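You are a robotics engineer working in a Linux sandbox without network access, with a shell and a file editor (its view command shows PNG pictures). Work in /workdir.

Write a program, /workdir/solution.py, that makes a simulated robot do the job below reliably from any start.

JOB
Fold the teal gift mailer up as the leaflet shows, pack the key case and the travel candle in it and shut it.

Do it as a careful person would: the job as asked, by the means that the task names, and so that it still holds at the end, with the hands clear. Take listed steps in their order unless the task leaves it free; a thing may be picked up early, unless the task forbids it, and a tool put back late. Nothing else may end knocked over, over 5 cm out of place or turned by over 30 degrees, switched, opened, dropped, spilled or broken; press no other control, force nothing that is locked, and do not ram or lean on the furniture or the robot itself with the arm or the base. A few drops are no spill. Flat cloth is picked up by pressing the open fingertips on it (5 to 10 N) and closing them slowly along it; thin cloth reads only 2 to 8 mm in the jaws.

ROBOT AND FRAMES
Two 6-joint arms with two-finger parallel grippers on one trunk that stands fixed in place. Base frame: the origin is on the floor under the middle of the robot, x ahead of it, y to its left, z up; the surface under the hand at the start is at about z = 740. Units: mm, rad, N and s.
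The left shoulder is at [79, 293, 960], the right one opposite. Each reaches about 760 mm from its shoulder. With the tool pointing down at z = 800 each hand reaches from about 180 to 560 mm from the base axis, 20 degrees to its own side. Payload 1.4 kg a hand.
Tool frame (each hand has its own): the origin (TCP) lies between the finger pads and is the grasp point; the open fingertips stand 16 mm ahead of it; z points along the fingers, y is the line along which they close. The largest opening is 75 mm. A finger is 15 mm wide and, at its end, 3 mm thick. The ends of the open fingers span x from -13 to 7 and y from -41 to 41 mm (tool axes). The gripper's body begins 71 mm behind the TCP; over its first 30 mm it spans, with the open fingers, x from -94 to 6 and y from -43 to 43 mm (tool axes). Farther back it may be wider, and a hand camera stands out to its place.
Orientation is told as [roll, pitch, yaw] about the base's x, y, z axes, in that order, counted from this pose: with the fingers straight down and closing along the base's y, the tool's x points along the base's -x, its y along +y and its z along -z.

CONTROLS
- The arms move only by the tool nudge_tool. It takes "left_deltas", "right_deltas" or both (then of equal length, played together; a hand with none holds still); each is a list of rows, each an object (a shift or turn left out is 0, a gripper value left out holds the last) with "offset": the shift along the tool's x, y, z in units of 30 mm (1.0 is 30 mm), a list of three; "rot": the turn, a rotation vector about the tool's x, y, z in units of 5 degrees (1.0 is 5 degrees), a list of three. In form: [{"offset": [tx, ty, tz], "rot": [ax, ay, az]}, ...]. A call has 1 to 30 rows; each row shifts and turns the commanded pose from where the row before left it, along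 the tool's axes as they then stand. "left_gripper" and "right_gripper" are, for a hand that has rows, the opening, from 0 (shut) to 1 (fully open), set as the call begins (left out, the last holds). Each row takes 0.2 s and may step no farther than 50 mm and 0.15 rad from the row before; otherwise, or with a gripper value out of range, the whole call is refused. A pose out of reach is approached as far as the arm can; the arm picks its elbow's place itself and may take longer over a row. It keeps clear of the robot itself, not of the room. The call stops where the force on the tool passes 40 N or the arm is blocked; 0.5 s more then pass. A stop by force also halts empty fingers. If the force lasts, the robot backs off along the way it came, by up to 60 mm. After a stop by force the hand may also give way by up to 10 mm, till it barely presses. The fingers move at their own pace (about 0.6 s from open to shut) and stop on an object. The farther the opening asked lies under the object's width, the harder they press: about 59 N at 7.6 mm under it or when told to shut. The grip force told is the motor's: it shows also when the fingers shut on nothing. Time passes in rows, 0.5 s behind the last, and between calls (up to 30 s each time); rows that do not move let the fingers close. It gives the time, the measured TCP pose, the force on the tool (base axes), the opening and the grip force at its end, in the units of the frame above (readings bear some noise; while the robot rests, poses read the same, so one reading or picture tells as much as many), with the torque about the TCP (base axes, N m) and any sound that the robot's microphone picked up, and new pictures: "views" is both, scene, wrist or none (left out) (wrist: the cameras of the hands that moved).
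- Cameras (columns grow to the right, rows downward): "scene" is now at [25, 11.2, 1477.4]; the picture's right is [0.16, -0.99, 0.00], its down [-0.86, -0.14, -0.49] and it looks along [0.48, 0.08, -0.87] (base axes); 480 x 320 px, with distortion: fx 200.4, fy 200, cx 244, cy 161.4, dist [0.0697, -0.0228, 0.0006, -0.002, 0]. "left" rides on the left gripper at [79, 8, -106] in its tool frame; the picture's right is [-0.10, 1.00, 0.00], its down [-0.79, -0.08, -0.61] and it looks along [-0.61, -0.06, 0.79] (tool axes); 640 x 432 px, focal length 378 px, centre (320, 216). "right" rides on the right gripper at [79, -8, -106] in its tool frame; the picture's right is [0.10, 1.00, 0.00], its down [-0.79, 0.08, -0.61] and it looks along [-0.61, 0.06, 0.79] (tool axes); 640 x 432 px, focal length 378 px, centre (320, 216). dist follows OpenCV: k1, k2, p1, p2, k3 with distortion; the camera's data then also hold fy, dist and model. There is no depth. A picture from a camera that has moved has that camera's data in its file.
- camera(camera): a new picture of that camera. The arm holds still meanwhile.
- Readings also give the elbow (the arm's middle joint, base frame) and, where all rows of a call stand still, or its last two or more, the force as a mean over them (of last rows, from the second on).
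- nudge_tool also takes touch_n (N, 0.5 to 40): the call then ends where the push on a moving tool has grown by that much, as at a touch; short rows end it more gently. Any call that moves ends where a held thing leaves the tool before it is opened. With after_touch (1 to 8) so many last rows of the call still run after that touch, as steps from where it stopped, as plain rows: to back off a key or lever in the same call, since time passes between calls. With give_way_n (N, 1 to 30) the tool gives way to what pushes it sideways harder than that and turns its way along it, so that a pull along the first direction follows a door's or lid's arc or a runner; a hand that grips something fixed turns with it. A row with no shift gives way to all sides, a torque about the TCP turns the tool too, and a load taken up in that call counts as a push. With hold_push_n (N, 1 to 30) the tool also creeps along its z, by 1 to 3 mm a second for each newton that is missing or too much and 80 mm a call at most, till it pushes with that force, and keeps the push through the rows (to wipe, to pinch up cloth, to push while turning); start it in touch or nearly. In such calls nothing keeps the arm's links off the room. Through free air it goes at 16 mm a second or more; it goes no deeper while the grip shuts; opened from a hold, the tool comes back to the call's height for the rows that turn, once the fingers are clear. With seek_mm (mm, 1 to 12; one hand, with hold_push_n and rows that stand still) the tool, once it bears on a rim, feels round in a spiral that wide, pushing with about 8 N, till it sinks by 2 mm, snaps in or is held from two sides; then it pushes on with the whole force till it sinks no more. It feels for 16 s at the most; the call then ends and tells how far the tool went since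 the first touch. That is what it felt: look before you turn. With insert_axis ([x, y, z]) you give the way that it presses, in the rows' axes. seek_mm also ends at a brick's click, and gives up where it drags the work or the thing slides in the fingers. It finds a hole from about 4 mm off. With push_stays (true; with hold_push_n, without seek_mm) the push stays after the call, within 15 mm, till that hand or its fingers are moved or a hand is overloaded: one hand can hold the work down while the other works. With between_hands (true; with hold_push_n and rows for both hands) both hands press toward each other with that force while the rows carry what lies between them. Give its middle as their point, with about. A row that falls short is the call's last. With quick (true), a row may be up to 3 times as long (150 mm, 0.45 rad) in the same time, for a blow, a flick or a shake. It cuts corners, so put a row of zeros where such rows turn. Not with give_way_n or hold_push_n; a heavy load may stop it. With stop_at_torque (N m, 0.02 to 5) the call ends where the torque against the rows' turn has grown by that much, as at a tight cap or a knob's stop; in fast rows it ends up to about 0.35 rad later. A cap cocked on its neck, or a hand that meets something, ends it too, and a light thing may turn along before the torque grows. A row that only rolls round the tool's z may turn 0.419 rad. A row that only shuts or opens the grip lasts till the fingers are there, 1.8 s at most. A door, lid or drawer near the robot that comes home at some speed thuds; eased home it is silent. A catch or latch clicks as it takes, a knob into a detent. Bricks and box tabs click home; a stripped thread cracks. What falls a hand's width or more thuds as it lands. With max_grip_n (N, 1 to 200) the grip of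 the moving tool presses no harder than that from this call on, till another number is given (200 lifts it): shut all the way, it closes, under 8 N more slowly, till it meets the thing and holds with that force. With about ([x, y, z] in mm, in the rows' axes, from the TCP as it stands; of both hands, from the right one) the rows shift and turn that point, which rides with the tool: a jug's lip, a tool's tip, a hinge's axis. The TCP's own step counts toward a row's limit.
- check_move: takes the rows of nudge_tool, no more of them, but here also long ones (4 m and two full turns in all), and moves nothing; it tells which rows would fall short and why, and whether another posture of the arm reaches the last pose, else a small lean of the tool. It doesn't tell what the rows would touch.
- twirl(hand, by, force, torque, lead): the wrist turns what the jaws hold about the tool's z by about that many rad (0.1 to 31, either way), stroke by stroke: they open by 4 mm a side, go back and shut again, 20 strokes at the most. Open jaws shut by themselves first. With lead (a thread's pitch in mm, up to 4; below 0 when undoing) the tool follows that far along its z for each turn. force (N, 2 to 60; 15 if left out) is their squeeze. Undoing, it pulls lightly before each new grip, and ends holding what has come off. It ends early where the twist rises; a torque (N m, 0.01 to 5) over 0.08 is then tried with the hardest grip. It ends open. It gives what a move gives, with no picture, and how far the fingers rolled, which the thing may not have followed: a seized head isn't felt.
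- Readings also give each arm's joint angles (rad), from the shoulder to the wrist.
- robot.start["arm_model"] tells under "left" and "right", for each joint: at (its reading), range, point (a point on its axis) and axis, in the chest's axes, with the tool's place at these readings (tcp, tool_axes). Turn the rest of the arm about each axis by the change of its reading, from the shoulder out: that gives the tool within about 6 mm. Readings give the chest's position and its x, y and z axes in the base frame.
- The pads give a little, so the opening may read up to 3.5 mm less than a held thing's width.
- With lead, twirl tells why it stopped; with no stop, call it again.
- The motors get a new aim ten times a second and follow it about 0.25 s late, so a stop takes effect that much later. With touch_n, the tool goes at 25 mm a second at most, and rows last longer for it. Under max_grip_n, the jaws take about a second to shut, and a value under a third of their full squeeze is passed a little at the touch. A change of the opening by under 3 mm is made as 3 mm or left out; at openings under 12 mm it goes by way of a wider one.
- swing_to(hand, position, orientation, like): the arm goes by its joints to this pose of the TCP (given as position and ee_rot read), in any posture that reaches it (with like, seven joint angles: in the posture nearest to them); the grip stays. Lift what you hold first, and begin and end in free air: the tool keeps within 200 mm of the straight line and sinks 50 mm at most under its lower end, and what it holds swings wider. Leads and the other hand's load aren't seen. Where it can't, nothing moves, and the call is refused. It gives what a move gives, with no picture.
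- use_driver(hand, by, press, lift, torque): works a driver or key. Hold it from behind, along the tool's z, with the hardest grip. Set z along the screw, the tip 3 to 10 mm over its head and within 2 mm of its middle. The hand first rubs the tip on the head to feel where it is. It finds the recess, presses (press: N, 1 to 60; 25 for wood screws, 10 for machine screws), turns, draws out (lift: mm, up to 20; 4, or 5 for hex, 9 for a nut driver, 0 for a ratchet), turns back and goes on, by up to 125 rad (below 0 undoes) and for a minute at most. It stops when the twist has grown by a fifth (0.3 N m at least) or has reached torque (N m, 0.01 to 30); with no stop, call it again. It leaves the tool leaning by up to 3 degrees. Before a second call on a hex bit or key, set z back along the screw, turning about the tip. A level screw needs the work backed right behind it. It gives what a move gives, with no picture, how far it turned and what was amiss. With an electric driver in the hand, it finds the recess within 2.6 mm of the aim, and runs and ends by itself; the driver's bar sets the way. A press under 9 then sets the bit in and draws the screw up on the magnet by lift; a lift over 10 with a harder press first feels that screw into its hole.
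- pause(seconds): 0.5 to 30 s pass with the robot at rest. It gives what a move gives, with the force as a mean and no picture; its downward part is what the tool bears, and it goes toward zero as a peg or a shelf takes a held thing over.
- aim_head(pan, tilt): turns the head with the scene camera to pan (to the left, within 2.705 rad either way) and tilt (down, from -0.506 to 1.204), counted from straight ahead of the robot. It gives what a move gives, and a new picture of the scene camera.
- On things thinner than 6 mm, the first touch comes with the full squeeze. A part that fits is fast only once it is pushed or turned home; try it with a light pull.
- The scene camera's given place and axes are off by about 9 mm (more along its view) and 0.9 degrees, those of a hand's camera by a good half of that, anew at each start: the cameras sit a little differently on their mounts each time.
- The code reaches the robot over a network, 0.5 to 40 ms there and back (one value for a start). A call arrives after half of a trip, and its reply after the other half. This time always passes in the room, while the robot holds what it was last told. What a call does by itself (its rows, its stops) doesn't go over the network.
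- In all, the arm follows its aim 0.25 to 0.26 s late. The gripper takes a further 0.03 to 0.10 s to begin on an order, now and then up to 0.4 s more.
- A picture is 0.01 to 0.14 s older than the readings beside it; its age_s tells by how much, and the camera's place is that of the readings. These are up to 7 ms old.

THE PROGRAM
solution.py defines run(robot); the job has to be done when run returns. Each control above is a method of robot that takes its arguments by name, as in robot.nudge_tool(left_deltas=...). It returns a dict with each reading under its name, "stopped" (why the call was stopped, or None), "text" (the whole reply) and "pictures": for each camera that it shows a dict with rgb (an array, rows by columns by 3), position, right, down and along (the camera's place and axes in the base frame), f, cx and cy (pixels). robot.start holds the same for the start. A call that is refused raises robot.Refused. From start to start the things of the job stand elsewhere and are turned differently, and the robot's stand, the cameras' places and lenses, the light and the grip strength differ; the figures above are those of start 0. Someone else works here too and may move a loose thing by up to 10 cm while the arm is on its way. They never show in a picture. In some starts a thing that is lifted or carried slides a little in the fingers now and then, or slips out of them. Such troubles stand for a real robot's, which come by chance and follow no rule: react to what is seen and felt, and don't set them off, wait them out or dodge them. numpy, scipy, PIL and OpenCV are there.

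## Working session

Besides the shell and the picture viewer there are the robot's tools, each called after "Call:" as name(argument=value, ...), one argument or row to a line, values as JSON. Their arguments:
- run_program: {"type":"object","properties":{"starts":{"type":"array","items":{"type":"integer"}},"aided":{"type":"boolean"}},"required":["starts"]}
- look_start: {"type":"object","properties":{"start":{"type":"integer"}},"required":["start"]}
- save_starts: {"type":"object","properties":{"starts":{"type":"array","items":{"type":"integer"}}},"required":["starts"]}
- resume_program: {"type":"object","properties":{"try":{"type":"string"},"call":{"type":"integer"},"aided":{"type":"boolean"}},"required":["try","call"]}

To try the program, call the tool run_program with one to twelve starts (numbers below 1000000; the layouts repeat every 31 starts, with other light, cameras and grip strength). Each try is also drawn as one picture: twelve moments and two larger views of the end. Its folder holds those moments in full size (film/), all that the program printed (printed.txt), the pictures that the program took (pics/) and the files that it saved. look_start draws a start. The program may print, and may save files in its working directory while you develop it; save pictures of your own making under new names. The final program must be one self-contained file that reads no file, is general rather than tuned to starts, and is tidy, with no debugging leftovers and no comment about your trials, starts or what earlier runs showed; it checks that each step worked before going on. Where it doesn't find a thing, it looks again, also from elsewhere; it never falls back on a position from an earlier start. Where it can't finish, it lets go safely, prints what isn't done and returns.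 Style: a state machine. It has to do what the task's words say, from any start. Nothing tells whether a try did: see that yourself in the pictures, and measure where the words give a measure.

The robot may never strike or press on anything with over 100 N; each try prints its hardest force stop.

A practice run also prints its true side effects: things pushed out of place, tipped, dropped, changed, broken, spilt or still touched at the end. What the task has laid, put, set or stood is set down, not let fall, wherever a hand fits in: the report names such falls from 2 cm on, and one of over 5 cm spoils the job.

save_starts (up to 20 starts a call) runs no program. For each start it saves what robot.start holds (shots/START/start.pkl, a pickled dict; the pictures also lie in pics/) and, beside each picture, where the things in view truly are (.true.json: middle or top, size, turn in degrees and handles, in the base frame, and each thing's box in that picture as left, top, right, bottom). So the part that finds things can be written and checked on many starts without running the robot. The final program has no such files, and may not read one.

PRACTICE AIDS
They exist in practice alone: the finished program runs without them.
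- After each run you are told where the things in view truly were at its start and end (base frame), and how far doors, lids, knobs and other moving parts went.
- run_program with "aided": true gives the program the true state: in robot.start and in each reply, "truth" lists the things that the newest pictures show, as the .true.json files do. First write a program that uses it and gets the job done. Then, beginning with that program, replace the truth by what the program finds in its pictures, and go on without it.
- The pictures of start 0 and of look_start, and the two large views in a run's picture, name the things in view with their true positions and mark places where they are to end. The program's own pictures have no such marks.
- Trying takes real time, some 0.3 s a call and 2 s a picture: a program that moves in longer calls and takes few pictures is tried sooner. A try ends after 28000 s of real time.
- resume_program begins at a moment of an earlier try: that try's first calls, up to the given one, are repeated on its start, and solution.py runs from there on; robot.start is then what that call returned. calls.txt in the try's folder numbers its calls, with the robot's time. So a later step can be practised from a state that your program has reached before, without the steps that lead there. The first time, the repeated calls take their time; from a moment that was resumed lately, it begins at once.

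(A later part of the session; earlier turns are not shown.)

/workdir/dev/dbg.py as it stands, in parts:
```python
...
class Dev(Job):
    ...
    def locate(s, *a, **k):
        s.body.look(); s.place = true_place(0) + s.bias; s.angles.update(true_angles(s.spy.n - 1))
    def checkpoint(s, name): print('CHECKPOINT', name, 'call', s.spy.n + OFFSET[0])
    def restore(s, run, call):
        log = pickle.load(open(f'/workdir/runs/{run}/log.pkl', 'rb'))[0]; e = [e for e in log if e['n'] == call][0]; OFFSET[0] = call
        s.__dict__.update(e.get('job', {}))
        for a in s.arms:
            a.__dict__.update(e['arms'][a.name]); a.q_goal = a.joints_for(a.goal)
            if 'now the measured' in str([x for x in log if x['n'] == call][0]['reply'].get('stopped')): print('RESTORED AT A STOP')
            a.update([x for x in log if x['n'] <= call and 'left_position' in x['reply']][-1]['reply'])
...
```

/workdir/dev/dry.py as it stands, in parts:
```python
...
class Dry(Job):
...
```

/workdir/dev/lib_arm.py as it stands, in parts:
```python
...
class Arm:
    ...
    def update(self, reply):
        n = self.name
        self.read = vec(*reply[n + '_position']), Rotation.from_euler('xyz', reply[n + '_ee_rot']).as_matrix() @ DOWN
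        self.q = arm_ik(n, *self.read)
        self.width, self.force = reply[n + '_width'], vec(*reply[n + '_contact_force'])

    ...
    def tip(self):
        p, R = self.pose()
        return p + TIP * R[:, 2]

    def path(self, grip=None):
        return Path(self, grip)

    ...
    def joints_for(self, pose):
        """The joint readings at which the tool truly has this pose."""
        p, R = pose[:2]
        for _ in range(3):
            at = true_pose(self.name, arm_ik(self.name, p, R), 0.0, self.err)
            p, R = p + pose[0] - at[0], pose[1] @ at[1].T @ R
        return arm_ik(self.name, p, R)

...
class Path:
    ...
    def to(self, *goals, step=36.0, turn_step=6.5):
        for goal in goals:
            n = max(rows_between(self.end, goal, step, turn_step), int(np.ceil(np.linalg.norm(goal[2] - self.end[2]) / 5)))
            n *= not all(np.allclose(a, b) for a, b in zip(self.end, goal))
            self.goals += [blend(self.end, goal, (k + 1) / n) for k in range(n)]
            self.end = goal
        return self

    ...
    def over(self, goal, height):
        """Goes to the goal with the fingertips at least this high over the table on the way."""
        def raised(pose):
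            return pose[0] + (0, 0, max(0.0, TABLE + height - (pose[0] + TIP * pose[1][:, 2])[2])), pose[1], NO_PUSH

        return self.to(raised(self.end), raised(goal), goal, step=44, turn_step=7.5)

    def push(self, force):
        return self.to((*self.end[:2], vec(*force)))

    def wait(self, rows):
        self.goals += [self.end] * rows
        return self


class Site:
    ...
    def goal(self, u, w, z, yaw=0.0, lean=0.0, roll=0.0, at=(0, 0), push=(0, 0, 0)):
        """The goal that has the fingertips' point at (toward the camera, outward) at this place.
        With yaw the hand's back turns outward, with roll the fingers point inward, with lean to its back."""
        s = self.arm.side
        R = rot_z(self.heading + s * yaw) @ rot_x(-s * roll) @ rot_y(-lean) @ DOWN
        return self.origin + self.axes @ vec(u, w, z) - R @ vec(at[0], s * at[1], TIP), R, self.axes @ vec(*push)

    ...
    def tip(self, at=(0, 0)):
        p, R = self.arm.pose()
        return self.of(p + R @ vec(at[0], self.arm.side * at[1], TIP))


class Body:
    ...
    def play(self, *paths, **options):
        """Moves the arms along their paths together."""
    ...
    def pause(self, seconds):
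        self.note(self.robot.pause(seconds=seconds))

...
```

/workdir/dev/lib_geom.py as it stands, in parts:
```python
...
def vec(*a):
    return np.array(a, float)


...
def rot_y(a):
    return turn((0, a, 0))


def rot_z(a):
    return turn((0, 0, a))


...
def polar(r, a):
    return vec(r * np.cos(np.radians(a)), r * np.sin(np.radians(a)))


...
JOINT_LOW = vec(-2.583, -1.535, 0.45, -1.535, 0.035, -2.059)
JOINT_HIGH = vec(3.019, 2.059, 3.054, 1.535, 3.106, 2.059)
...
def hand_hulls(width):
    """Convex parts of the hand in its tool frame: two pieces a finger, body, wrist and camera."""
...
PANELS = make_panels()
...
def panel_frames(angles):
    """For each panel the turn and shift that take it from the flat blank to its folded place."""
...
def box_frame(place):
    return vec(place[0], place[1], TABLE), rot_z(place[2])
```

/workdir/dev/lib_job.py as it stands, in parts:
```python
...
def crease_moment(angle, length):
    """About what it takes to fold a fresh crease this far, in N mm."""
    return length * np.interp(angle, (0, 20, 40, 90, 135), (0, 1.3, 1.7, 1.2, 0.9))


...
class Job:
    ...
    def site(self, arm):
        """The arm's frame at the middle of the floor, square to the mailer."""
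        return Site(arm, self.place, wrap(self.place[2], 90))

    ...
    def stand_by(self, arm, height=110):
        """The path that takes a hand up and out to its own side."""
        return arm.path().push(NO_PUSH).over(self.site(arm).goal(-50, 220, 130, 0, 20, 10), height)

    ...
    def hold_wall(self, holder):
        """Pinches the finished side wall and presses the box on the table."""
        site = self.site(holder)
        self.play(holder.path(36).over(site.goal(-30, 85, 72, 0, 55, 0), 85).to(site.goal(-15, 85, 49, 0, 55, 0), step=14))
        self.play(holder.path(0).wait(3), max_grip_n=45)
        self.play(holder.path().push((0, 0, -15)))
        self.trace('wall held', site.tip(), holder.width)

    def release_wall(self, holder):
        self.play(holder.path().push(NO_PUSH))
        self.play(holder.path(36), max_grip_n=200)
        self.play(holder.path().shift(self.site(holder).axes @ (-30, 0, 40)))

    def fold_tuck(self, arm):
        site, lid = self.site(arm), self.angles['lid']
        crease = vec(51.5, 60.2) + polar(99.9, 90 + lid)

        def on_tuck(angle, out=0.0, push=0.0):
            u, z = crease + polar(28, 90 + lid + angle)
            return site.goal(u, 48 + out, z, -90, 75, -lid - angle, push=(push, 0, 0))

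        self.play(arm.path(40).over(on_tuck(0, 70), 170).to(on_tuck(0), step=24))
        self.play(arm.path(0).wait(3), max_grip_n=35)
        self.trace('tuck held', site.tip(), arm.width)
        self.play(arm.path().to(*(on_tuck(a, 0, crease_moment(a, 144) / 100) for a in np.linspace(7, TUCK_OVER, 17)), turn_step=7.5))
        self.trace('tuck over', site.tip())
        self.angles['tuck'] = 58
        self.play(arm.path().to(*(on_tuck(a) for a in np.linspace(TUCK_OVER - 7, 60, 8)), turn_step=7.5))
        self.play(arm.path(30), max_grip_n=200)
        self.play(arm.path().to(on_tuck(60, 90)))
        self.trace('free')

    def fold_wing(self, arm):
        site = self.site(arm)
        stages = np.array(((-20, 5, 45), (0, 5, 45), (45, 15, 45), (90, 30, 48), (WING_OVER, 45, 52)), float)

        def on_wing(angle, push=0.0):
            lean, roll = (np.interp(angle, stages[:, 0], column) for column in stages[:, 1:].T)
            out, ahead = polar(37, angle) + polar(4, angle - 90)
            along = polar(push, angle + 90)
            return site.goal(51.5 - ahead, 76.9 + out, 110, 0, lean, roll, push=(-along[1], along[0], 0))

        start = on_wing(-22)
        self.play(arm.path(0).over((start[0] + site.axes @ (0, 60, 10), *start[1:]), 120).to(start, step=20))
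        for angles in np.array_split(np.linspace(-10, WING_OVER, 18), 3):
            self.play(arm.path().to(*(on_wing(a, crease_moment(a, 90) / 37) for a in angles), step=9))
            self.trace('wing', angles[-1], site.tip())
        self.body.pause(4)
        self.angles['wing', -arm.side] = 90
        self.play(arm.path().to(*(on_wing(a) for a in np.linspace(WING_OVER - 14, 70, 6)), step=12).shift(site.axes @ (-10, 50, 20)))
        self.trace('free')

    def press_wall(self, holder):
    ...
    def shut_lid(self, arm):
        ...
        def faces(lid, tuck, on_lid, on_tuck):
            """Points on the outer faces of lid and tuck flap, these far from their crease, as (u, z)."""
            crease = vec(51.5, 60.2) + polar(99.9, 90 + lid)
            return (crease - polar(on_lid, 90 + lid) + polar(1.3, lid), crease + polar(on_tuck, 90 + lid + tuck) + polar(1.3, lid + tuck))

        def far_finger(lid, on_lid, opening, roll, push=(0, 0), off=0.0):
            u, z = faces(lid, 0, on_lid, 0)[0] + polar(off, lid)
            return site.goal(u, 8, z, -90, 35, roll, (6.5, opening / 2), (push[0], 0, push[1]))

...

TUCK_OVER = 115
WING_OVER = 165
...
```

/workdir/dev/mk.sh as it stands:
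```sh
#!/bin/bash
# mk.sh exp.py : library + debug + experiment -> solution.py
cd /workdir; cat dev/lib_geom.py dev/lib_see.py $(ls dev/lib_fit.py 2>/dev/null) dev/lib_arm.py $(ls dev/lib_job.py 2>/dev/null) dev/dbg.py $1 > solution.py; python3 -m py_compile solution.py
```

View /workdir/runs/056_start29/film.png

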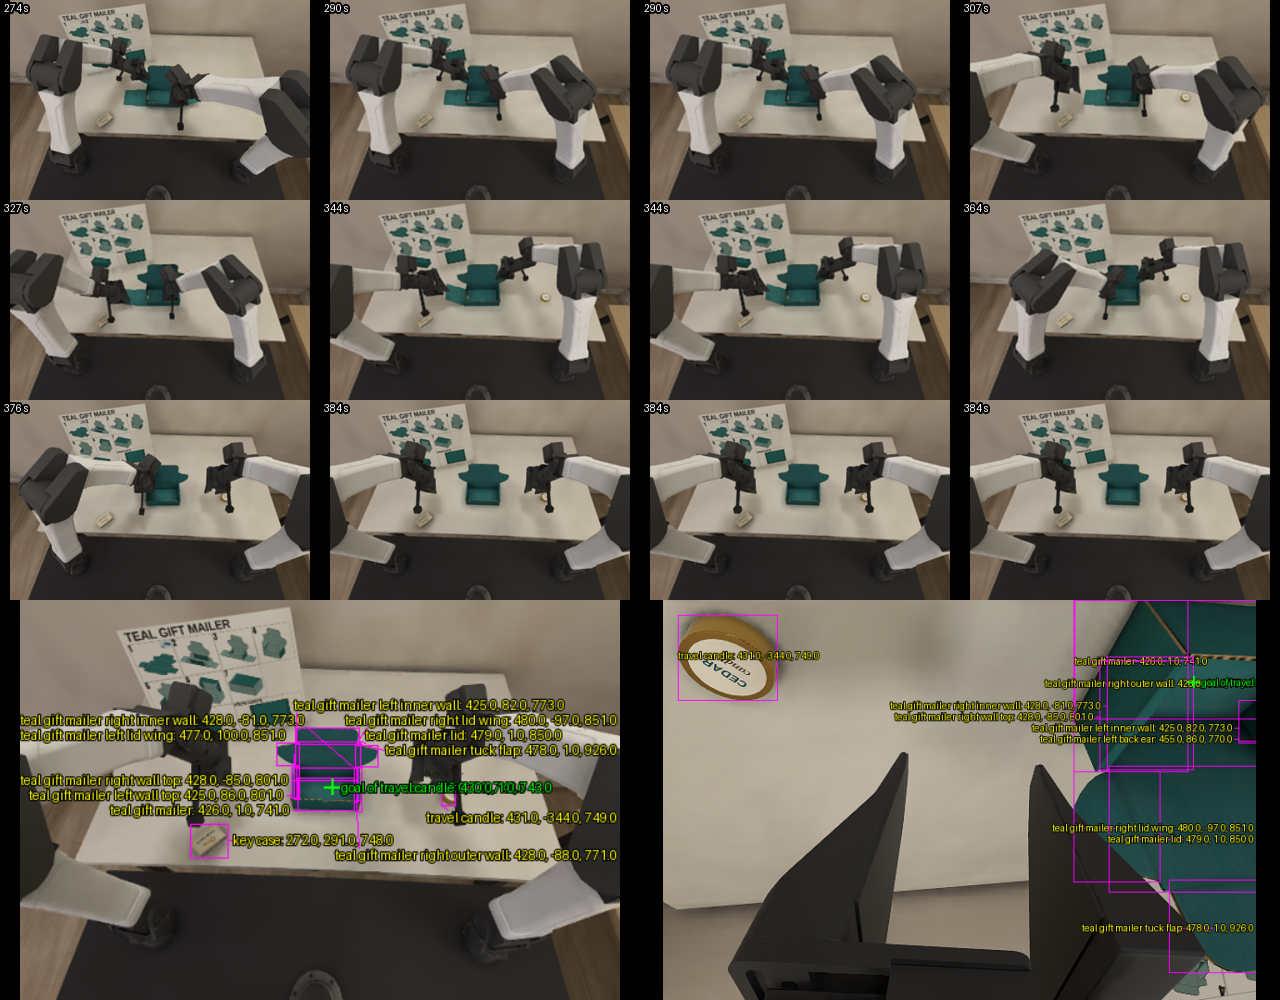

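```bash
cd /workdir; python3 - <<'E'
import json,glob
for f in glob.glob('shots/29/*')+glob.glob('shots/29/pics/*'): print(f)
t=json.load(open(glob.glob('shots/29/pics/*scene*.true.json')[0]))
for x in (t if isinstance(t,list) else t.get('things',t)): print(x)
E
ls v | head -50
```

```text
shots/29/start.pkl
shots/29/pics
shots/29/pics/000_scene.png
shots/29/pics/000_left.json
shots/29/pics/000_left.png
shots/29/pics/000_scene.json
shots/29/pics/000_scene.true.json
shots/29/pics/000_right.true.json
shots/29/pics/000_right.png
shots/29/pics/000_left.true.json
shots/29/pics/000_right.json
{'name': 'teal gift mailer', 'centre': [440.0, 5.0, 741.0], 'size': [176.0, 103.0, 3.0], 'yaw': 9.0, 'tilt': 0, 'foot_top_z': [740.0, 743.0], 'box': [227, 129, 261, 175]}
{'name': 'key case', 'centre': [272.0, 291.0, 748.0], 'size': [75.0, 45.0, 17.0], 'yaw': 137.0, 'tilt': 0, 'foot_top_z': [740.0, 757.0], 'box': [136, 179, 166, 206]}
{'name': 'teal gift mailer inside', 'top': [440.0, 9.0, 743.0], 'size': [132.0, 76.0], 'yaw': 9.0}
{'name': 'travel candle', 'centre': [431.0, -344.0, 749.0], 'size': [49.0, 49.0, 18.0], 'yaw': -137.0, 'tilt': 0, 'foot_top_z': [740.0, 758.0], 'box': [337, 149, 353, 164]}
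{'name': 'teal gift mailer left lid wing', 'centre': [318.0, 149.0, 741.0], 'handles': [[297.0, 156.0, 741.0]], 'moves': 'turns', 'axis': [-0.15, 0.99, 0.0], 'pivot': [340.0, 150.0, 741.0], 'now': 0.0, 'shut_open': [90.0, 0.0], 'box': [185, 174, 212, 190]}
{'name': 'teal gift mailer lid', 'centre': [416.0, 164.0, 741.0], 'moves': 'turns', 'axis': [0.99, 0.15, 0.0], 'pivot': [423.0, 114.0, 741.0], 'now': -0.0, 'shut_open': [90.0, 0.0], 'box': [183, 135, 213, 177]}
{'name': 'teal gift mailer left front ear', 'centre': [346.0, -90.0, 741.0], 'handles': [[329.0, -89.0, 741.0]], 'moves': 'turns', 'axis': [-0.15, 0.99, 0.0], 'pivot': [369.0, -89.0, 741.0], 'now': -0.0, 'shut_open': [90.0, 0.0], 'box': [262, 169, 279, 184]}
{'name': 'teal gift mailer tuck flap', 'centre': [404.0, 238.0, 741.0], 'handles': [[401.0, 256.0, 741.0]], 'moves': 'turns', 'axis': [0.99, 0.15, 0.0], 'pivot': [408.0, 213.0, 741.0], 'now': -0.0, 'shut_open': [90.0, 0.0], 'box': [167, 139, 183, 177]}
{'name': 'teal gift mailer left back ear', 'centre': [322.0, 67.0, 741.0], 'handles': [[306.0, 61.0, 741.0]], 'moves': 'turns', 'axis': [-0.15, 0.99, 0.0], 'pivot': [344.0, 73.0, 741.0], 'now': 0.0, 'shut_open': [90.0, 0.0], 'box': [214, 174, 231, 188]}
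{'name': 'teal gift mailer back wall', 'centre': [428.0, 85.0, 741.0], 'moves': 'turns', 'axis': [0.99, 0.15, 0.0], 'pivot': [432.0, 56.0, 741.0], 'now': -0.0, 'shut_open': [90.0, 0.0], 'box': [211, 132, 231, 176]}
{'name': 'teal gift mailer front wall', 'centre': [452.0, -75.0, 741.0], 'moves': 'turns', 'axis': [-0.99, -0.15, 0.0], 'pivot': [448.0, -46.0, 741.0], 'now': 0.0, 'shut_open': [90.0, 0.0], 'box': [255, 129, 279, 172]}
{'name': 'teal gift mailer left outer wall', 'centre': [324.0, -13.0, 741.0], 'moves': 'turns', 'axis': [-0.15, 0.99, 0.0], 'pivot': [353.0, -8.0, 741.0], 'now': -0.0, 'shut_open': [90.0, 0.0], 'box': [230, 172, 265, 192]}
{'name': 'teal gift mailer left wall top', 'centre': [291.0, -18.0, 741.0], 'moves': 'turns', 'axis': [-0.15, 0.99, 0.0], 'pivot': [295.0, -17.0, 741.0], 'now': -0.0, 'shut_open': [90.0, 0.0], 'box': [234, 188, 264, 193]}
{'name': 'teal gift mailer right lid wing', 'centre': [513.0, 179.0, 741.0], 'handles': [[532.0, 192.0, 741.0]], 'moves': 'turns', 'axis': [0.15, -0.99, 0.0], 'pivot': [492.0, 174.0, 741.0], 'now': 0.0, 'shut_open': [90.0, 0.0], 'box': [185, 126, 210, 138]}
{'name': 'teal gift mailer left inner wall', 'centre': [259.0, -23.0, 741.0], 'handles': [[238.0, -26.0, 741.0]], 'moves': 'turns', 'axis': [-0.15, 0.99, 0.0], 'pivot': [288.0, -18.0, 741.0], 'now': -0.0, 'shut_open': [90.0, 0.0], 'box': [234, 191, 265, 211]}
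{'name': 'teal gift mailer right back ear', 'centre': [534.0, 100.0, 741.0], 'handles': [[552.0, 99.0, 741.0]], 'moves': 'turns', 'axis': [0.15, -0.99, 0.0], 'pivot': [512.0, 99.0, 741.0], 'now': 0.0, 'shut_open': [90.0, 0.0], 'box': [211, 122, 226, 134]}
a.png
b.png
cal.pkl
coll_s.pkl
mounts.pkl
sheet0.png
sheet1.png
```

```bash
cd /workdir; cat >> dev/dry.py <<'E'

SHOTS=[]
def draw(j,goals=None,label='',views=((0,15),(90,8),(0,89)),size=330,sc=0.72):
    """orthographic pictures (azimuth from the robot's side, elevation) of box and hands"""
    o,A=box_frame(j.place);polys=[]
    for n,(R,t) in panel_frames(j.angles).items():
        P=(np.c_[PANELS[n][3],np.full(len(PANELS[n][3]),1.3)]@R.T+t)@A.T+o;polys.append((P,(120,110,20),True))
    for a,col in ((j.left,(60,60,220)),(j.right,(60,160,60))):
        g=(goals or {}).get(a,a.goal)
        for h in hand_hulls(a.width):polys.append((h@g[1].T+g[0],col,False))
    ims=[]
    for az,el in views:
        V=rot_z(az)@rot_y(el);im=np.full((size,size,3),255,'uint8');c=o+(0,0,90)
        for P,col,fill in polys:
            q=(P-c)@V;uv=np.round((np.c_[-q[:,1],-q[:,2]]*sc+size/2)*4).astype('i4')
            if not fill:uv=cv2.convexHull(uv)
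            ov=im.copy();cv2.fillPoly(ov,[uv],col,shift=2);im=cv2.addWeighted(ov,0.13,im,0.87,0);cv2.polylines(im,[uv],True,col,1,cv2.LINE_AA,2)
        ims.append(im)
    im=np.vstack(ims);cv2.putText(im,label,(3,14),0,0.5,(0,0,0),1);SHOTS.append(im)
def save_shots():cv2.imwrite('/workdir/v/a.png',np.hstack(SHOTS))
E
python3 - <<'E'
import re
s=open('/workdir/dev/lib_job.py').read()
s=s.replace("""            u, z = crease + polar(28, 90 + lid + angle)
            return site.goal(u, 48 + out, z, -90, 75, -lid - angle, push=(push, 0, 0))""","""            u, z = crease + polar(28, 90 + lid + angle)
            return site.goal(u, 46 + out, z, -90, 88, -lid - angle, push=(push, 0, 0))""")
s=s.replace("TUCK_OVER = 115","TUCK_OVER = 106").replace("self.angles['tuck'] = 58","self.angles['tuck'] = 51").replace("TUCK_OVER - 7, 60, 8","TUCK_OVER - 7, 52, 8").replace("on_tuck(60, 90)","on_tuck(52, 90)")
s=s.replace("76.9 + out, 110, 0","76.9 + out, 100, 0")
open('/workdir/dev/lib_job.py','w').write(s)
E
cat > /tmp/t.py <<'E'
exec(open('/workdir/dev/dry.py').read())
class D(Dry):
    def trace(s,label,*m):
        Dry.trace(s,label,*m)
        if label in WANT: draw(s,label=label)
WANT=sys.argv[1].split(',') if len(sys.argv)>1 else []
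j=D((426,1,-89)); j.angles.update(front=90,back=90)
for s in (1,-1): j.angles.update({('outer',s):90,('top',s):80,('inner',s):99,('front ear',s):90,('back ear',s):90})
j.verbose=False;j.play(j.stand_by(j.left),j.stand_by(j.right));j.verbose=True
j.hold_wall(j.right); j.fold_tuck(j.left); j.fold_wing(j.left); j.release_wall(j.right)
j.play(j.stand_by(j.right)); j.hold_wall(j.left); j.fold_wing(j.right); j.release_wall(j.left); j.play(j.stand_by(j.right))
j.press_wall(j.left); j.shut_lid(j.right)
if SHOTS:save_shots()
E
python3 /tmp/t.py "tuck held,tuck over,behind lid,lid down,tuck in"
```

```text
   n=8 R fr:fing 2@7
   n=3 R fr:fing 2@0 oR:tip -4@0 tR:tip -4@0 iR:tip -4@0 feR:tip -1@0
   n=3 R CAMX 209 fr:fing 2@0 oR:tip -4@0 tR:tip -4@0 iR:tip -4@0 feR:tip -1@0
-- wall held 5
   n=18 L JOINT5 0.01@14
   n=3 L tu:tip -1@0
-- tuck held 11
   n=17 L JOINT4 -0.15@16 tu:tip -4@0 wL:rail 6@16
-- tuck over 14
   n=8 L JOINT4 -0.11@0 tu:tip -4@6
   n=1 L
   n=3 L JOINT6 -0.45@2
-- free 18
   n=24 L JOINT5 0.03@0 wL:tip 4@23
   n=6 L wL:tip -4@3
-- wing 25
   n=6 L wL:fing 1@0
-- wing 27
   n=6 L li:tip 7@5 tu:rail 2@5 wL:fing 4@5 | HANDS 49@5 wr 265
-- wing 29
   n=8 L tu:rail 5@0 wL:fing -8@0 | HANDS 59@0 wr 271
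-- free 35
   n=3 R fr:fing 2@0 oR:tip -4@0 tR:tip -4@0 iR:tip -4@0 feR:tip -1@0
   n=1 R fr:fing 2@0
   n=2 R
   n=6 R
   n=11 L fr:fing 2@10
   n=3 L fr:fing 2@0 oL:tip -4@0 tL:tip -4@0 iL:tip -4@0 feL:tip -1@0
   n=3 L CAMX 207 fr:fing 2@0 oL:tip -4@0 tL:tip -4@0 iL:tip -4@0 feL:tip -1@0
-- wall held 44
   n=11 R wR:tip 4@10
   n=6 R wR:tip -4@3
-- wing 49
   n=6 R wR:fing 1@0
-- wing 50
   n=6 R li:tip 7@5 tu:rail 2@5 wR:fing 4@5 | HANDS 49@5 wr 265
-- wing 52
   n=8 R tu:rail 5@0 wR:fing -8@0 | HANDS 59@0 wr 271
-- free 58
   n=3 L fr:fing 2@0 oL:tip -4@0 tL:tip -4@0 iL:tip -4@0 feL:tip -1@0
   n=1 L fr:fing 2@0
   n=2 L
   n=5 R
   n=16 L tL:tip 6@15 iL:tip 6@15 wL:tip 1@15
   n=7 L oL:tip 1@2 tL:tip 1@2 iL:tip 2@2 feL:tip 3@2 beL:tip 3@2 wL:tip 1@2
-- wall pressed 68
   n=17 R tu:rail -7@16 | HANDS 61@16 wr 315
-- behind lid 72
   n=14 R li:fing -5@1 tu:body -19@13 | HANDS 46@13 wr 306
-- lid down 75
   n=4 R li:tip -1@2 tu:tip -1@3 | HANDS 50@0 wr 306
-- beak 76
   n=3 R li:tip -1@0 tu:tip -2@2 | HANDS 46@2 wr 307
-- beak 78
   n=4 R li:tip -1@0 tu:tip -1@0 | HANDS 42@3 wr 309
-- beak 79
   n=3 R li:tip -2@0 tu:tip -1@0 | HANDS 42@1 wr 313
-- beak 80
   n=9 R li:fing -5@6 tu:fing -5@6 | HANDS 42@1 wr 317
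-- tuck in 82
   n=18 R fr:tip 7@1 li:tip -4@9 tu:tip -4@9 | HANDS 41@11 wr 319
-- shut 86
   n=4 R li:tip 1@0 | HANDS 44@0 wr 319
-- pressed 88
```

View /workdir/v/a.png

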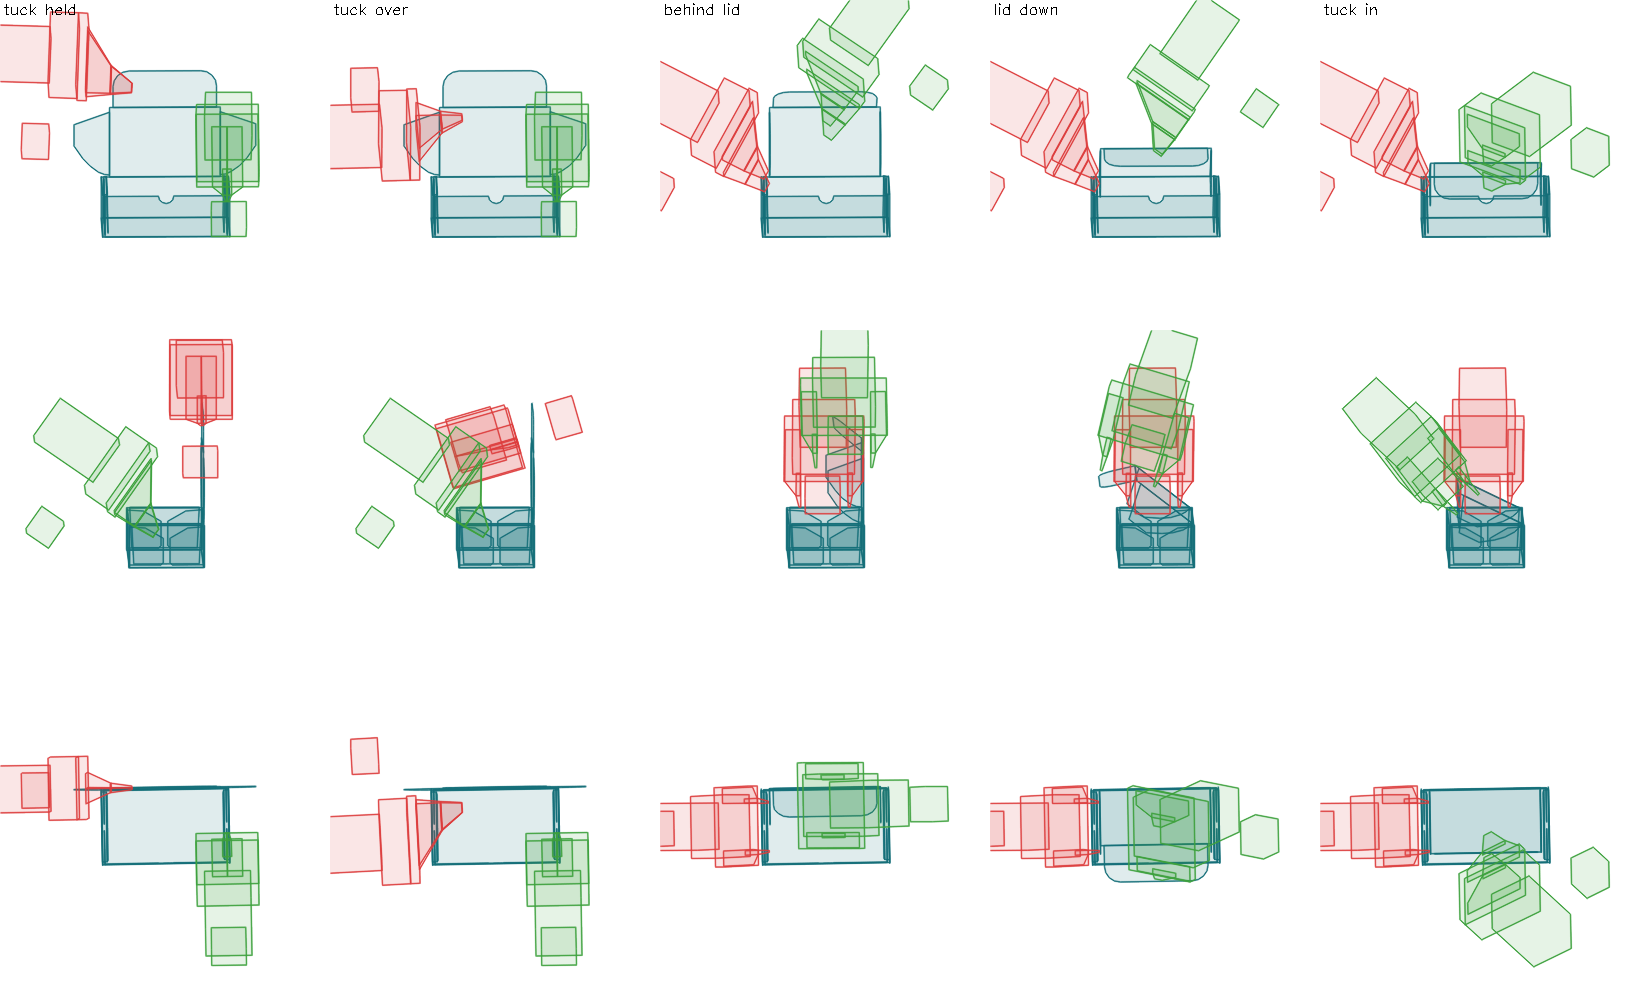

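```bash
cd /workdir; cat > /tmp/k.py <<'E'
exec(open('/workdir/dev/dry.py').read())
for x in (420,450):
  j=Dry((x,0,-90));a=j.left;site=j.site(a)
  for lid in (0,-8):
    for lean in (45,55,65,75,82):
        out=[]
        for phi in (0,40,70,80,90,100):
            u,z=vec(51.5,60.2)+polar(99.9,90+lid)+polar(30,90+lid+phi)
            g=site.goal(u,48,z,-90,lean,-lid-phi);q=a.joints_for(g);m=np.minimum(q-JOINT_LOW,JOINT_HIGH-q)
            out.append(f'{phi}: J{m.argmin()+1} {m.min():5.2f}')
        print(x,lid,lean,' | '.join(out))
E
python3 /tmp/k.py
```

```text
420 0 45 0: J4  0.64 | 40: J3  0.82 | 70: J4  0.40 | 80: J4  0.03 | 90: J4 -0.31 | 100: J4 -0.58
420 0 55 0: J5  0.64 | 40: J3  0.77 | 70: J4  0.33 | 80: J4  0.00 | 90: J4 -0.30 | 100: J4 -0.54
420 0 65 0: J5  0.47 | 40: J5  0.65 | 70: J4  0.28 | 80: J4  0.00 | 90: J4 -0.25 | 100: J4 -0.46
420 0 75 0: J5  0.30 | 40: J5  0.44 | 70: J4  0.24 | 80: J4  0.02 | 90: J4 -0.18 | 100: J4 -0.35
420 0 82 0: J5  0.20 | 40: J5  0.30 | 70: J4  0.19 | 80: J4  0.03 | 90: J4 -0.12 | 100: J4 -0.25
420 -8 45 0: J4  0.33 | 40: J6  0.92 | 70: J3  0.54 | 80: J4  0.34 | 90: J4 -0.01 | 100: J4 -0.33
420 -8 55 0: J4  0.54 | 40: J5  0.82 | 70: J3  0.54 | 80: J4  0.29 | 90: J4 -0.03 | 100: J4 -0.31
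420 -8 65 0: J5  0.43 | 40: J5  0.61 | 70: J4  0.53 | 80: J4  0.26 | 90: J4 -0.01 | 100: J4 -0.25
420 -8 75 0: J5  0.27 | 40: J5  0.40 | 70: J4  0.45 | 80: J4  0.23 | 90: J4  0.02 | 100: J4 -0.17
420 -8 82 0: J5  0.17 | 40: J5  0.27 | 70: J5  0.32 | 80: J4  0.20 | 90: J4  0.04 | 100: J4 -0.11
450 0 45 0: J4  0.53 | 40: J6  0.87 | 70: J4  0.45 | 80: J4  0.10 | 90: J4 -0.21 | 100: J4 -0.47
450 0 55 0: J5  0.63 | 40: J6  0.85 | 70: J4  0.39 | 80: J4  0.09 | 90: J4 -0.20 | 100: J4 -0.43
450 0 65 0: J5  0.46 | 40: J5  0.63 | 70: J4  0.36 | 80: J4  0.09 | 90: J4 -0.15 | 100: J4 -0.35
450 0 75 0: J5  0.29 | 40: J5  0.42 | 70: J4  0.32 | 80: J4  0.11 | 90: J4 -0.08 | 100: J4 -0.25
450 0 82 0: J5  0.19 | 40: J5  0.28 | 70: J4  0.28 | 80: J4  0.12 | 90: J4 -0.02 | 100: J4 -0.15
450 -8 45 0: J3  0.00 | 40: J6  0.89 | 70: J3  0.65 | 80: J4  0.40 | 90: J4  0.07 | 100: J4 -0.23
450 -8 55 0: J4  0.38 | 40: J5  0.80 | 70: J3  0.66 | 80: J4  0.36 | 90: J4  0.06 | 100: J4 -0.21
450 -8 65 0: J5  0.42 | 40: J5  0.59 | 70: J4  0.60 | 80: J4  0.33 | 90: J4  0.08 | 100: J4 -0.15
450 -8 75 0: J5  0.26 | 40: J5  0.39 | 70: J5  0.46 | 80: J4  0.31 | 90: J4  0.11 | 100: J4 -0.08
450 -8 82 0: J5  0.17 | 40: J5  0.26 | 70: J5  0.31 | 80: J4  0.29 | 90: J4  0.13 | 100: J4 -0.01
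```

```bash
cd /workdir; python3 - <<'E'
s=open('/workdir/dev/lib_job.py').read()
a=s.index("    def fold_tuck(self, arm):"); b=s.index("    def fold_wing(self, arm):")
s=s[:a]+'''    def fold_tuck(self, arm):
        site = self.site(arm)

        def on_tuck(lid, tuck, out=0.0, push=0.0):
            u, z = (51.5, 60.2) + polar(99.9, 90 + lid) + polar(30, 90 + lid + tuck)
            return site.goal(u, 46 + out, z, -90, 62, -lid - tuck, push=(push, 0, 0))

        lid = self.angles['lid']
        self.play(arm.path(50).over(on_tuck(lid, 0, 70), 170).to(on_tuck(lid, 0), step=24))
        self.play(arm.path(0).wait(3), max_grip_n=45)
        self.trace('tuck held', site.tip(), arm.width)
        self.play(arm.path().to(*(on_tuck(lid - 8 * t, 85 * t, 0, t + crease_moment(85 * t, 144) / 100) for t in np.linspace(0, 1, 13)[1:]), turn_step=7.5))
        self.trace('tuck over', site.tip())
        self.body.pause(4)
        self.angles['tuck'] = 42
        self.play(arm.path().to(on_tuck(lid, 42)))
        self.play(arm.path(30), max_grip_n=200)
        self.play(arm.path().to(on_tuck(lid, 42, 90)))
        self.trace('free')

'''+s[b:]
a=s.index("        def far_finger("); b=s.index("TUCK_OVER = ")
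s=s[:a]+'''        def far_finger(lid, opening, roll, push=(0, 0), off=0.0):
            u, z = faces(lid, 0, 25, 0)[0] + polar(off, lid)
            return site.goal(u, 32, z, -90, 58, roll, (6.5, opening / 2), (push[0], 0, push[1]))

        def lid_push(lid):
            return -polar(crease_moment(lid, 154) / 75, lid)

        def beak(lid, tuck):
            a, b = faces(lid, tuck, 25, 40)
            on_tuck = np.interp(tuck, (42, 85, 117), (0, 180, 150)) / 40
            on_lid = (crease_moment(lid, 154) - on_tuck * (40 + polar(99.9, tuck)[0])) / 75
            opening, roll = np.linalg.norm(a - b), np.degrees(np.arctan2(b[1] - a[1], a[0] - b[0]))
            return opening, far_finger(lid, opening, roll, -polar(on_lid, lid) - polar(on_tuck, lid + tuck))

        start = far_finger(self.angles['lid'], 75, 0, off=12)
        self.play(arm.path(75).over((start[0] + site.axes @ (0, 90, 15), *start[1:]), 150).to(start, step=24))
        self.trace('behind lid', site.tip((6.5, 37.5)))
        for angles in np.array_split(np.linspace(4, 50, 13), 2):
            self.angles['lid'] = angles.mean()
            self.play(arm.path().to(*(far_finger(a, 75, np.interp(a, (25, 50), (0, 12)), lid_push(a)) for a in angles), step=8))
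            self.trace('lid down', site.tip((6.5, 37.5)))
        self.angles['lid'] = 50
        for tuck in (45, 70, 88, 103, 117):
            opening, goal = beak(50, tuck)
            self.play(arm.path(opening).to(goal, step=5, turn_step=4))
            self.angles['tuck'] = tuck
            self.trace('beak', tuck, site.tip((6.5, opening / 2)), arm.width)
        self.play(arm.path().to(*(beak(a, 117)[1] for a in (55, 60, 64)), step=3))
        self.angles['lid'] = 64
        self.trace('tuck in', site.tip((6.5, opening / 2)))
        self.play(arm.path().to(far_finger(67, opening, -20, lid_push(67)), turn_step=5))
        self.angles.update(lid=67, tuck=103)
        self.trace('tuck let go', site.tip((6.5, opening / 2)))
        self.play(arm.path().to(*(far_finger(a, opening, np.interp(a, (67, 85), (-20, 10)), lid_push(a)) for a in (74, 82, 90)), step=4))
        self.angles.update(lid=90, tuck=90)
        self.trace('shut', site.tip((6.5, opening / 2)))
        self.play(arm.path().push((0, 0, -10)).wait(2))
        self.trace('pressed', site.tip((6.5, opening / 2)))


'''+s[b:]
s=s.replace("TUCK_OVER = 106\n","")
open('/workdir/dev/lib_job.py','w').write(s)
E
python3 /tmp/t.py "tuck over,wing,behind lid,tuck in" | sed -n '5,22p;38,80p'
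```

```text
   n=17 L
   n=3 L tu:tip -1@0
-- tuck held 10
   n=12 L JOINT4 0.13@11 li:tip 8@11 tu:tip -4@0
-- tuck over 13
   n=6 L tu:tip -4@4
   n=1 L
   n=3 L
-- free 21
   n=22 L wL:tip 4@21
   n=6 L wL:tip -4@3
-- wing 27
   n=6 L wL:fing 1@0
-- wing 29
   n=6 L li:tip 7@5 tu:rail 4@5 wL:fing 4@5 | HANDS 49@5 wr 265
-- wing 31
   n=8 L tu:rail 7@0 wL:fing -8@0 | HANDS 59@0 wr 271
-- free 37
   n=8 R tu:rail 7@0 wR:fing -8@0 | HANDS 59@0 wr 271
-- free 60
   n=3 L fr:fing 2@0 oL:tip -4@0 tL:tip -4@0 iL:tip -4@0 feL:tip -1@0
   n=1 L fr:fing 2@0
   n=2 L
   n=5 R
   n=16 L tL:tip 6@15 iL:tip 6@15 wL:tip 1@15
   n=7 L oL:tip 1@2 tL:tip 1@2 iL:tip 2@2 feL:tip 3@2 beL:tip 3@2 wL:tip 1@2
-- wall pressed 70
   n=18 R tu:rail 1@17
-- behind lid 74
   n=9 R li:fing -7@8 tu:fing -7@8 wR:fing 1@8
-- lid down 76
   n=6 R li:tip -3@4 tu:tip -3@0 wR:fing 5@5
-- lid down 78
   n=2 R li:tip -1@0 tu:tip 0@0
-- beak 79
   n=5 R li:tip -0@0 tu:fing -2@4
-- beak 80
   n=4 R li:tip -0@0 tu:tip -1@3
-- beak 82
   n=3 R li:tip -0@0 tu:tip -2@2 wR:fing 7@2
-- beak 83
   n=3 R li:tip -1@0 tu:tip -2@2 wR:fing 5@2
-- beak 84
   n=9 R fr:tip 4@8 li:fing -6@3 tu:fing -6@3 wR:fing 4@7
-- tuck in 86
   n=7 R fr:tip 5@0 li:tip -1@6 tu:tip 3@0 wR:fing 5@0
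-- tuck let go 88
   n=8 R li:fing -6@6 tu:tip 6@0 wR:fing -4@7
-- shut 90
   n=4 R li:tip -0@0
-- pressed 92
```

View /workdir/v/a.png

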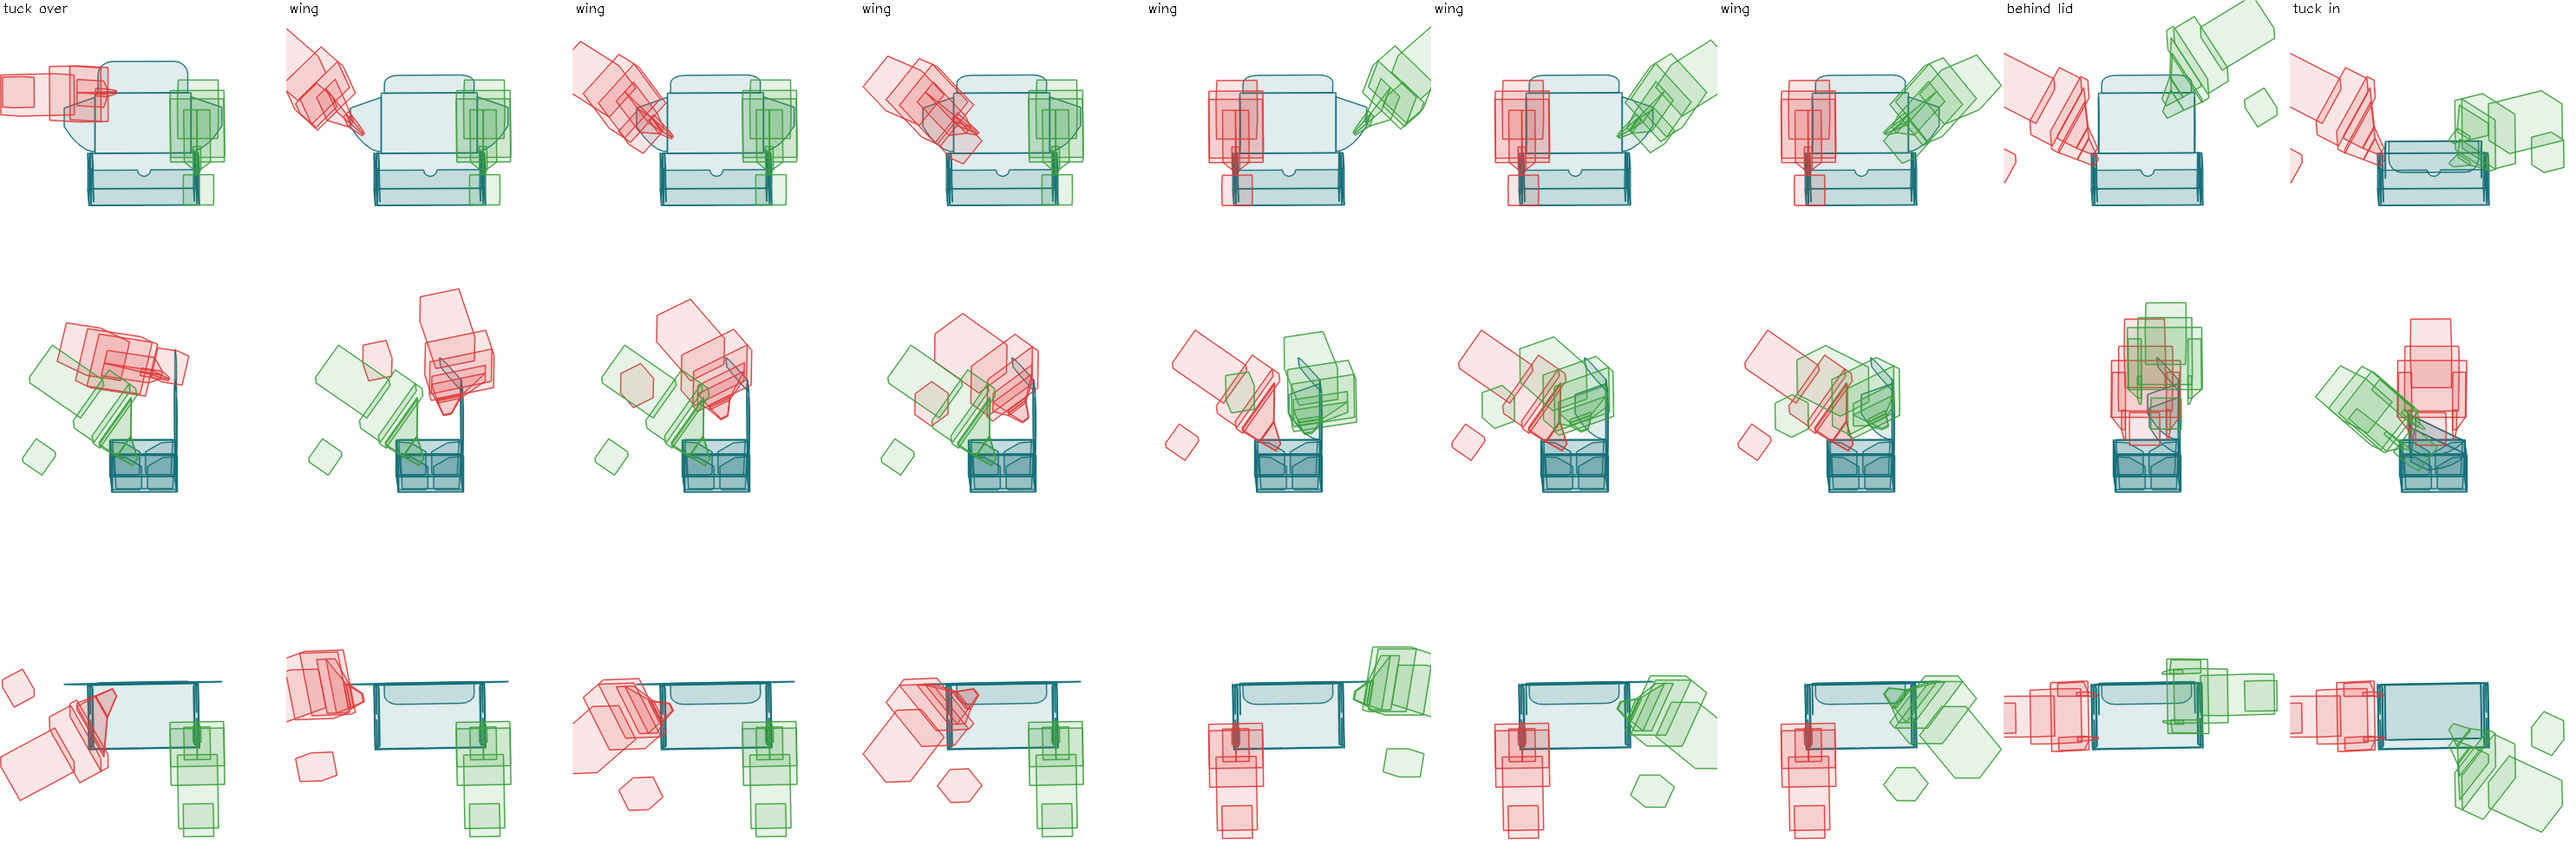

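```bash
cd /workdir; sed -i 's/(90, 30, 48), (WING_OVER, 45, 52))/(90, 32, 50), (WING_OVER, 50, 58))/' dev/lib_job.py
cat > dev/x.py <<'E'
def experiment(j):
    j.restore('056_start29', 160)
    j.locate()
    j.hold_wall(j.right); j.checkpoint('held'); j.fold_tuck(j.left); j.checkpoint('tuck'); j.locate(); j.fold_wing(j.left); j.release_wall(j.right)
    j.play(j.stand_by(j.right), j.stand_by(j.left)); j.locate(); j.trace('one wing')
E
dev/mk.sh dev/x.py; python3 /tmp/t.py | sed -n '14,24p'
```

```text
   n=22 L wL:tip 4@21
   n=6 L wL:tip -4@3
-- wing 27
   n=6 L wL:fing 2@0
-- wing 29
   n=6 L li:tip 7@5 | HANDS 43@5 wr 263
-- wing 31
   n=8 L wL:fing -8@0 | HANDS 55@0 wr 270
-- free 37
   n=3 R fr:fing 2@0 oR:tip -4@0 tR:tip -4@0 iR:tip -4@0 feR:tip -1@0
   n=1 R fr:fing 2@0
```

Call:
resume_program(
  try="runs/056_start29",
  call=160,
  aided=true,
)

```text
start 29: the program ran to its end; ended at 429 s after 23 calls; force stops 0; side effects: none; picture: runs/057_start29/film.png
truly, at the start (base frame, mm): teal gift mailer middle [440.0, 5.0, 741.0], turned 9.0 degrees; key case middle [272.0, 291.0, 748.0], turned 137.0 degrees; teal gift mailer inside top [440.0, 9.0, 743.0], turned 9.0 degrees; travel candle middle [431.0, -344.0, 749.0], turned -137.0 degrees; teal gift mailer left lid wing middle [318.0, 149.0, 741.0], turned to 0.0 degrees (shut 90.0, open 0.0); teal gift mailer lid middle [416.0, 164.0, 741.0], turned to -0.0 degrees (shut 90.0, open 0.0); teal gift mailer left front ear middle [346.0, -90.0, 741.0], turned to -0.0 degrees (shut 90.0, open 0.0); teal gift mailer tuck flap middle [404.0, 238.0, 741.0], turned to -0.0 degrees (shut 90.0, open 0.0); teal gift mailer left back ear middle [322.0, 67.0, 741.0], turned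 to 0.0 degrees (shut 90.0, open 0.0); teal gift mailer back wall middle [428.0, 85.0, 741.0], turned to -0.0 degrees (shut 90.0, open 0.0); teal gift mailer front wall middle [452.0, -75.0, 741.0], turned to 0.0 degrees (shut 90.0, open 0.0); teal gift mailer left outer wall middle [324.0, -13.0, 741.0], turned to -0.0 degrees (shut 90.0, open 0.0); teal gift mailer left wall top middle [291.0, -18.0, 741.0], turned to -0.0 degrees (shut 90.0, open 0.0); teal gift mailer right lid wing middle [513.0, 179.0, 741.0], turned to 0.0 degrees (shut 90.0, open 0.0); teal gift mailer left inner wall middle [259.0, -23.0, 741.0], turned to -0.0 degrees (shut 90.0, open 0.0); teal gift mailer right back ear middle [534.0, 100.0, 741.0], turned to 0.0 degrees (shut 90.0, open 0.0)
truly, at the end (base frame, mm): teal gift mailer middle [428.0, -5.0, 741.0], turned -88.0 degrees; key case middle [272.0, 291.0, 748.0], turned 137.0 degrees; teal gift mailer inside top [432.0, -4.0, 743.0], turned -88.0 degrees; travel candle middle [431.0, -344.0, 749.0], turned -137.0 degrees; teal gift mailer left lid wing middle [460.0, 93.0, 849.0], turned to 22.4 degrees (shut 90.0, open 0.0); teal gift mailer right lid wing middle [474.0, -102.0, 850.0], turned to 0.2 degrees (shut 90.0, open 0.0); teal gift mailer right wall top middle [430.0, -90.0, 801.0], turned to 80.5 degrees (shut 90.0, open 0.0); teal gift mailer left wall top middle [425.0, 81.0, 801.0], turned to 89.7 degrees (shut 90.0, open 0.0); teal gift mailer left front ear middle [396.0, 80.0, 770.0], turned to 89.4 degrees (shut 90.0, open 0.0); teal gift mailer right outer wall middle [430.0, -93.0, 771.0], turned to 89.6 degrees (shut 90.0, open 0.0); teal gift mailer left outer wall middle [425.0, 84.0, 771.0], turned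 to 89.5 degrees (shut 90.0, open 0.0); teal gift mailer right inner wall middle [430.0, -86.0, 773.0], turned to 98.7 degrees (shut 90.0, open 0.0); teal gift mailer left inner wall middle [426.0, 77.0, 772.0], turned to 89.6 degrees (shut 90.0, open 0.0); teal gift mailer tuck flap middle [445.0, -4.0, 917.0], turned to 38.6 degrees (shut 90.0, open 0.0); teal gift mailer lid middle [471.0, -3.0, 850.0], turned to 7.0 degrees (shut 90.0, open 0.0); teal gift mailer front wall middle [376.0, -6.0, 771.0], turned to 89.4 degrees (shut 90.0, open 0.0)
truly, parts that move: teal gift mailer left lid wing turns from 90 (shut) to 0 (open) degrees: 0 at the start, -0.5 to 44 on the way, 22.4 at the end; teal gift mailer lid turns from 90 (shut) to 0 (open) degrees: -0 at the start, -7.3 to 18.5 on the way, 7 at the end; teal gift mailer left front ear turns from 90 (shut) to 0 (open) degrees: -0 at the start, -0 to 90.1 on the way, 89.4 at the end; teal gift mailer tuck flap turns from 90 (shut) to 0 (open) degrees: -0 at the start, -0.9 to 86.5 on the way, 38.6 at the end; teal gift mailer left back ear turns from 90 (shut) to 0 (open) degrees: 0 at the start, 0 to 90 on the way, 89.5 at the end; teal gift mailer back wall turns from 90 (shut) to 0 (open) degrees: -0 at the start, -0 to 91.3 on the way, 91.1 at the end; teal gift mailer front wall turns from 90 (shut) to 0 (open) degrees: 0 at the start, 0 to 89.4 on the way, 89.4 at the end; teal gift mailer left outer wall turns from 90 (shut) to 0 (open) degrees: -0 at the start, -0 to 90.4 on the way, 89.5 at the end
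164 389s wall held [-17.8  90.9  42. ] 8.7 fr=89 ba=90 tL=80 iL=99 feL=89 oR=90 tR=80 iR=100 | [426.3  -2.5 -88.7] 
CHECKPOINT held call 164
166 395s tuck held [ 47.9  43.7 195.4] 2.1 fr=89 ba=90 tL=80 iL=99 feL=89 oR=90 tR=80 iR=100 | [426.3  -2.2 -88.9] 
167 398s tuck over [ 38.4  46.9 163.2] fr=89 ba=87 li=-7 tu=86 tL=80 iL=99 beL=89 oR=90 tR=80 iR=100 | [426.6  -2.2 -89. ] 
171 407s free fr=89 ba=89 tu=46 tL=80 iL=99 feL=89 oR=90 tR=80 iR=100 | [426.6  -2.2 -89. ] 
CHECKPOINT tuck call 171
174 414s wing 41.47058823529412 [ 33.3  97.5 112.2] fr=89 ba=91 li=14 oL=90 tL=80 iL=99 feL=90 beL=90 wL=17 oR=90 tR=80 iR=100 | [425.2  -2.  -88. ] 
175 416s wing 103.23529411764707 [ 37.7  75.3 121.9] fr=89 ba=91 li=18 tu=45 oL=90 tL=82 iL=97 beL=90 wL=26 oR=90 tR=81 iR=100 | [425.4  -2.  -87.8] 
176 417s wing 165.0 [ 67.9  60.  131.4] fr=89 ba=91 li=15 tu=44 oL=90 tL=86 iL=94 beL=90 wL=44 oR=90 tR=81 iR=100 | [429.6  -6.8 -89.8] 
178 424s free fr=89 ba=91 li=7 oL=90 tL=90 iL=90 feL=89 beL=90 wL=22 oR=90 tR=81 iR=99 | [426.8  -5.6 -88.1] 
183 429s one wing li=7 tu=39 oL=90 tL=90 iL=90 feL=89 beL=90 wL=22 oR=90 tR=80 iR=99 | [427.7  -4.7 -88.3]
```

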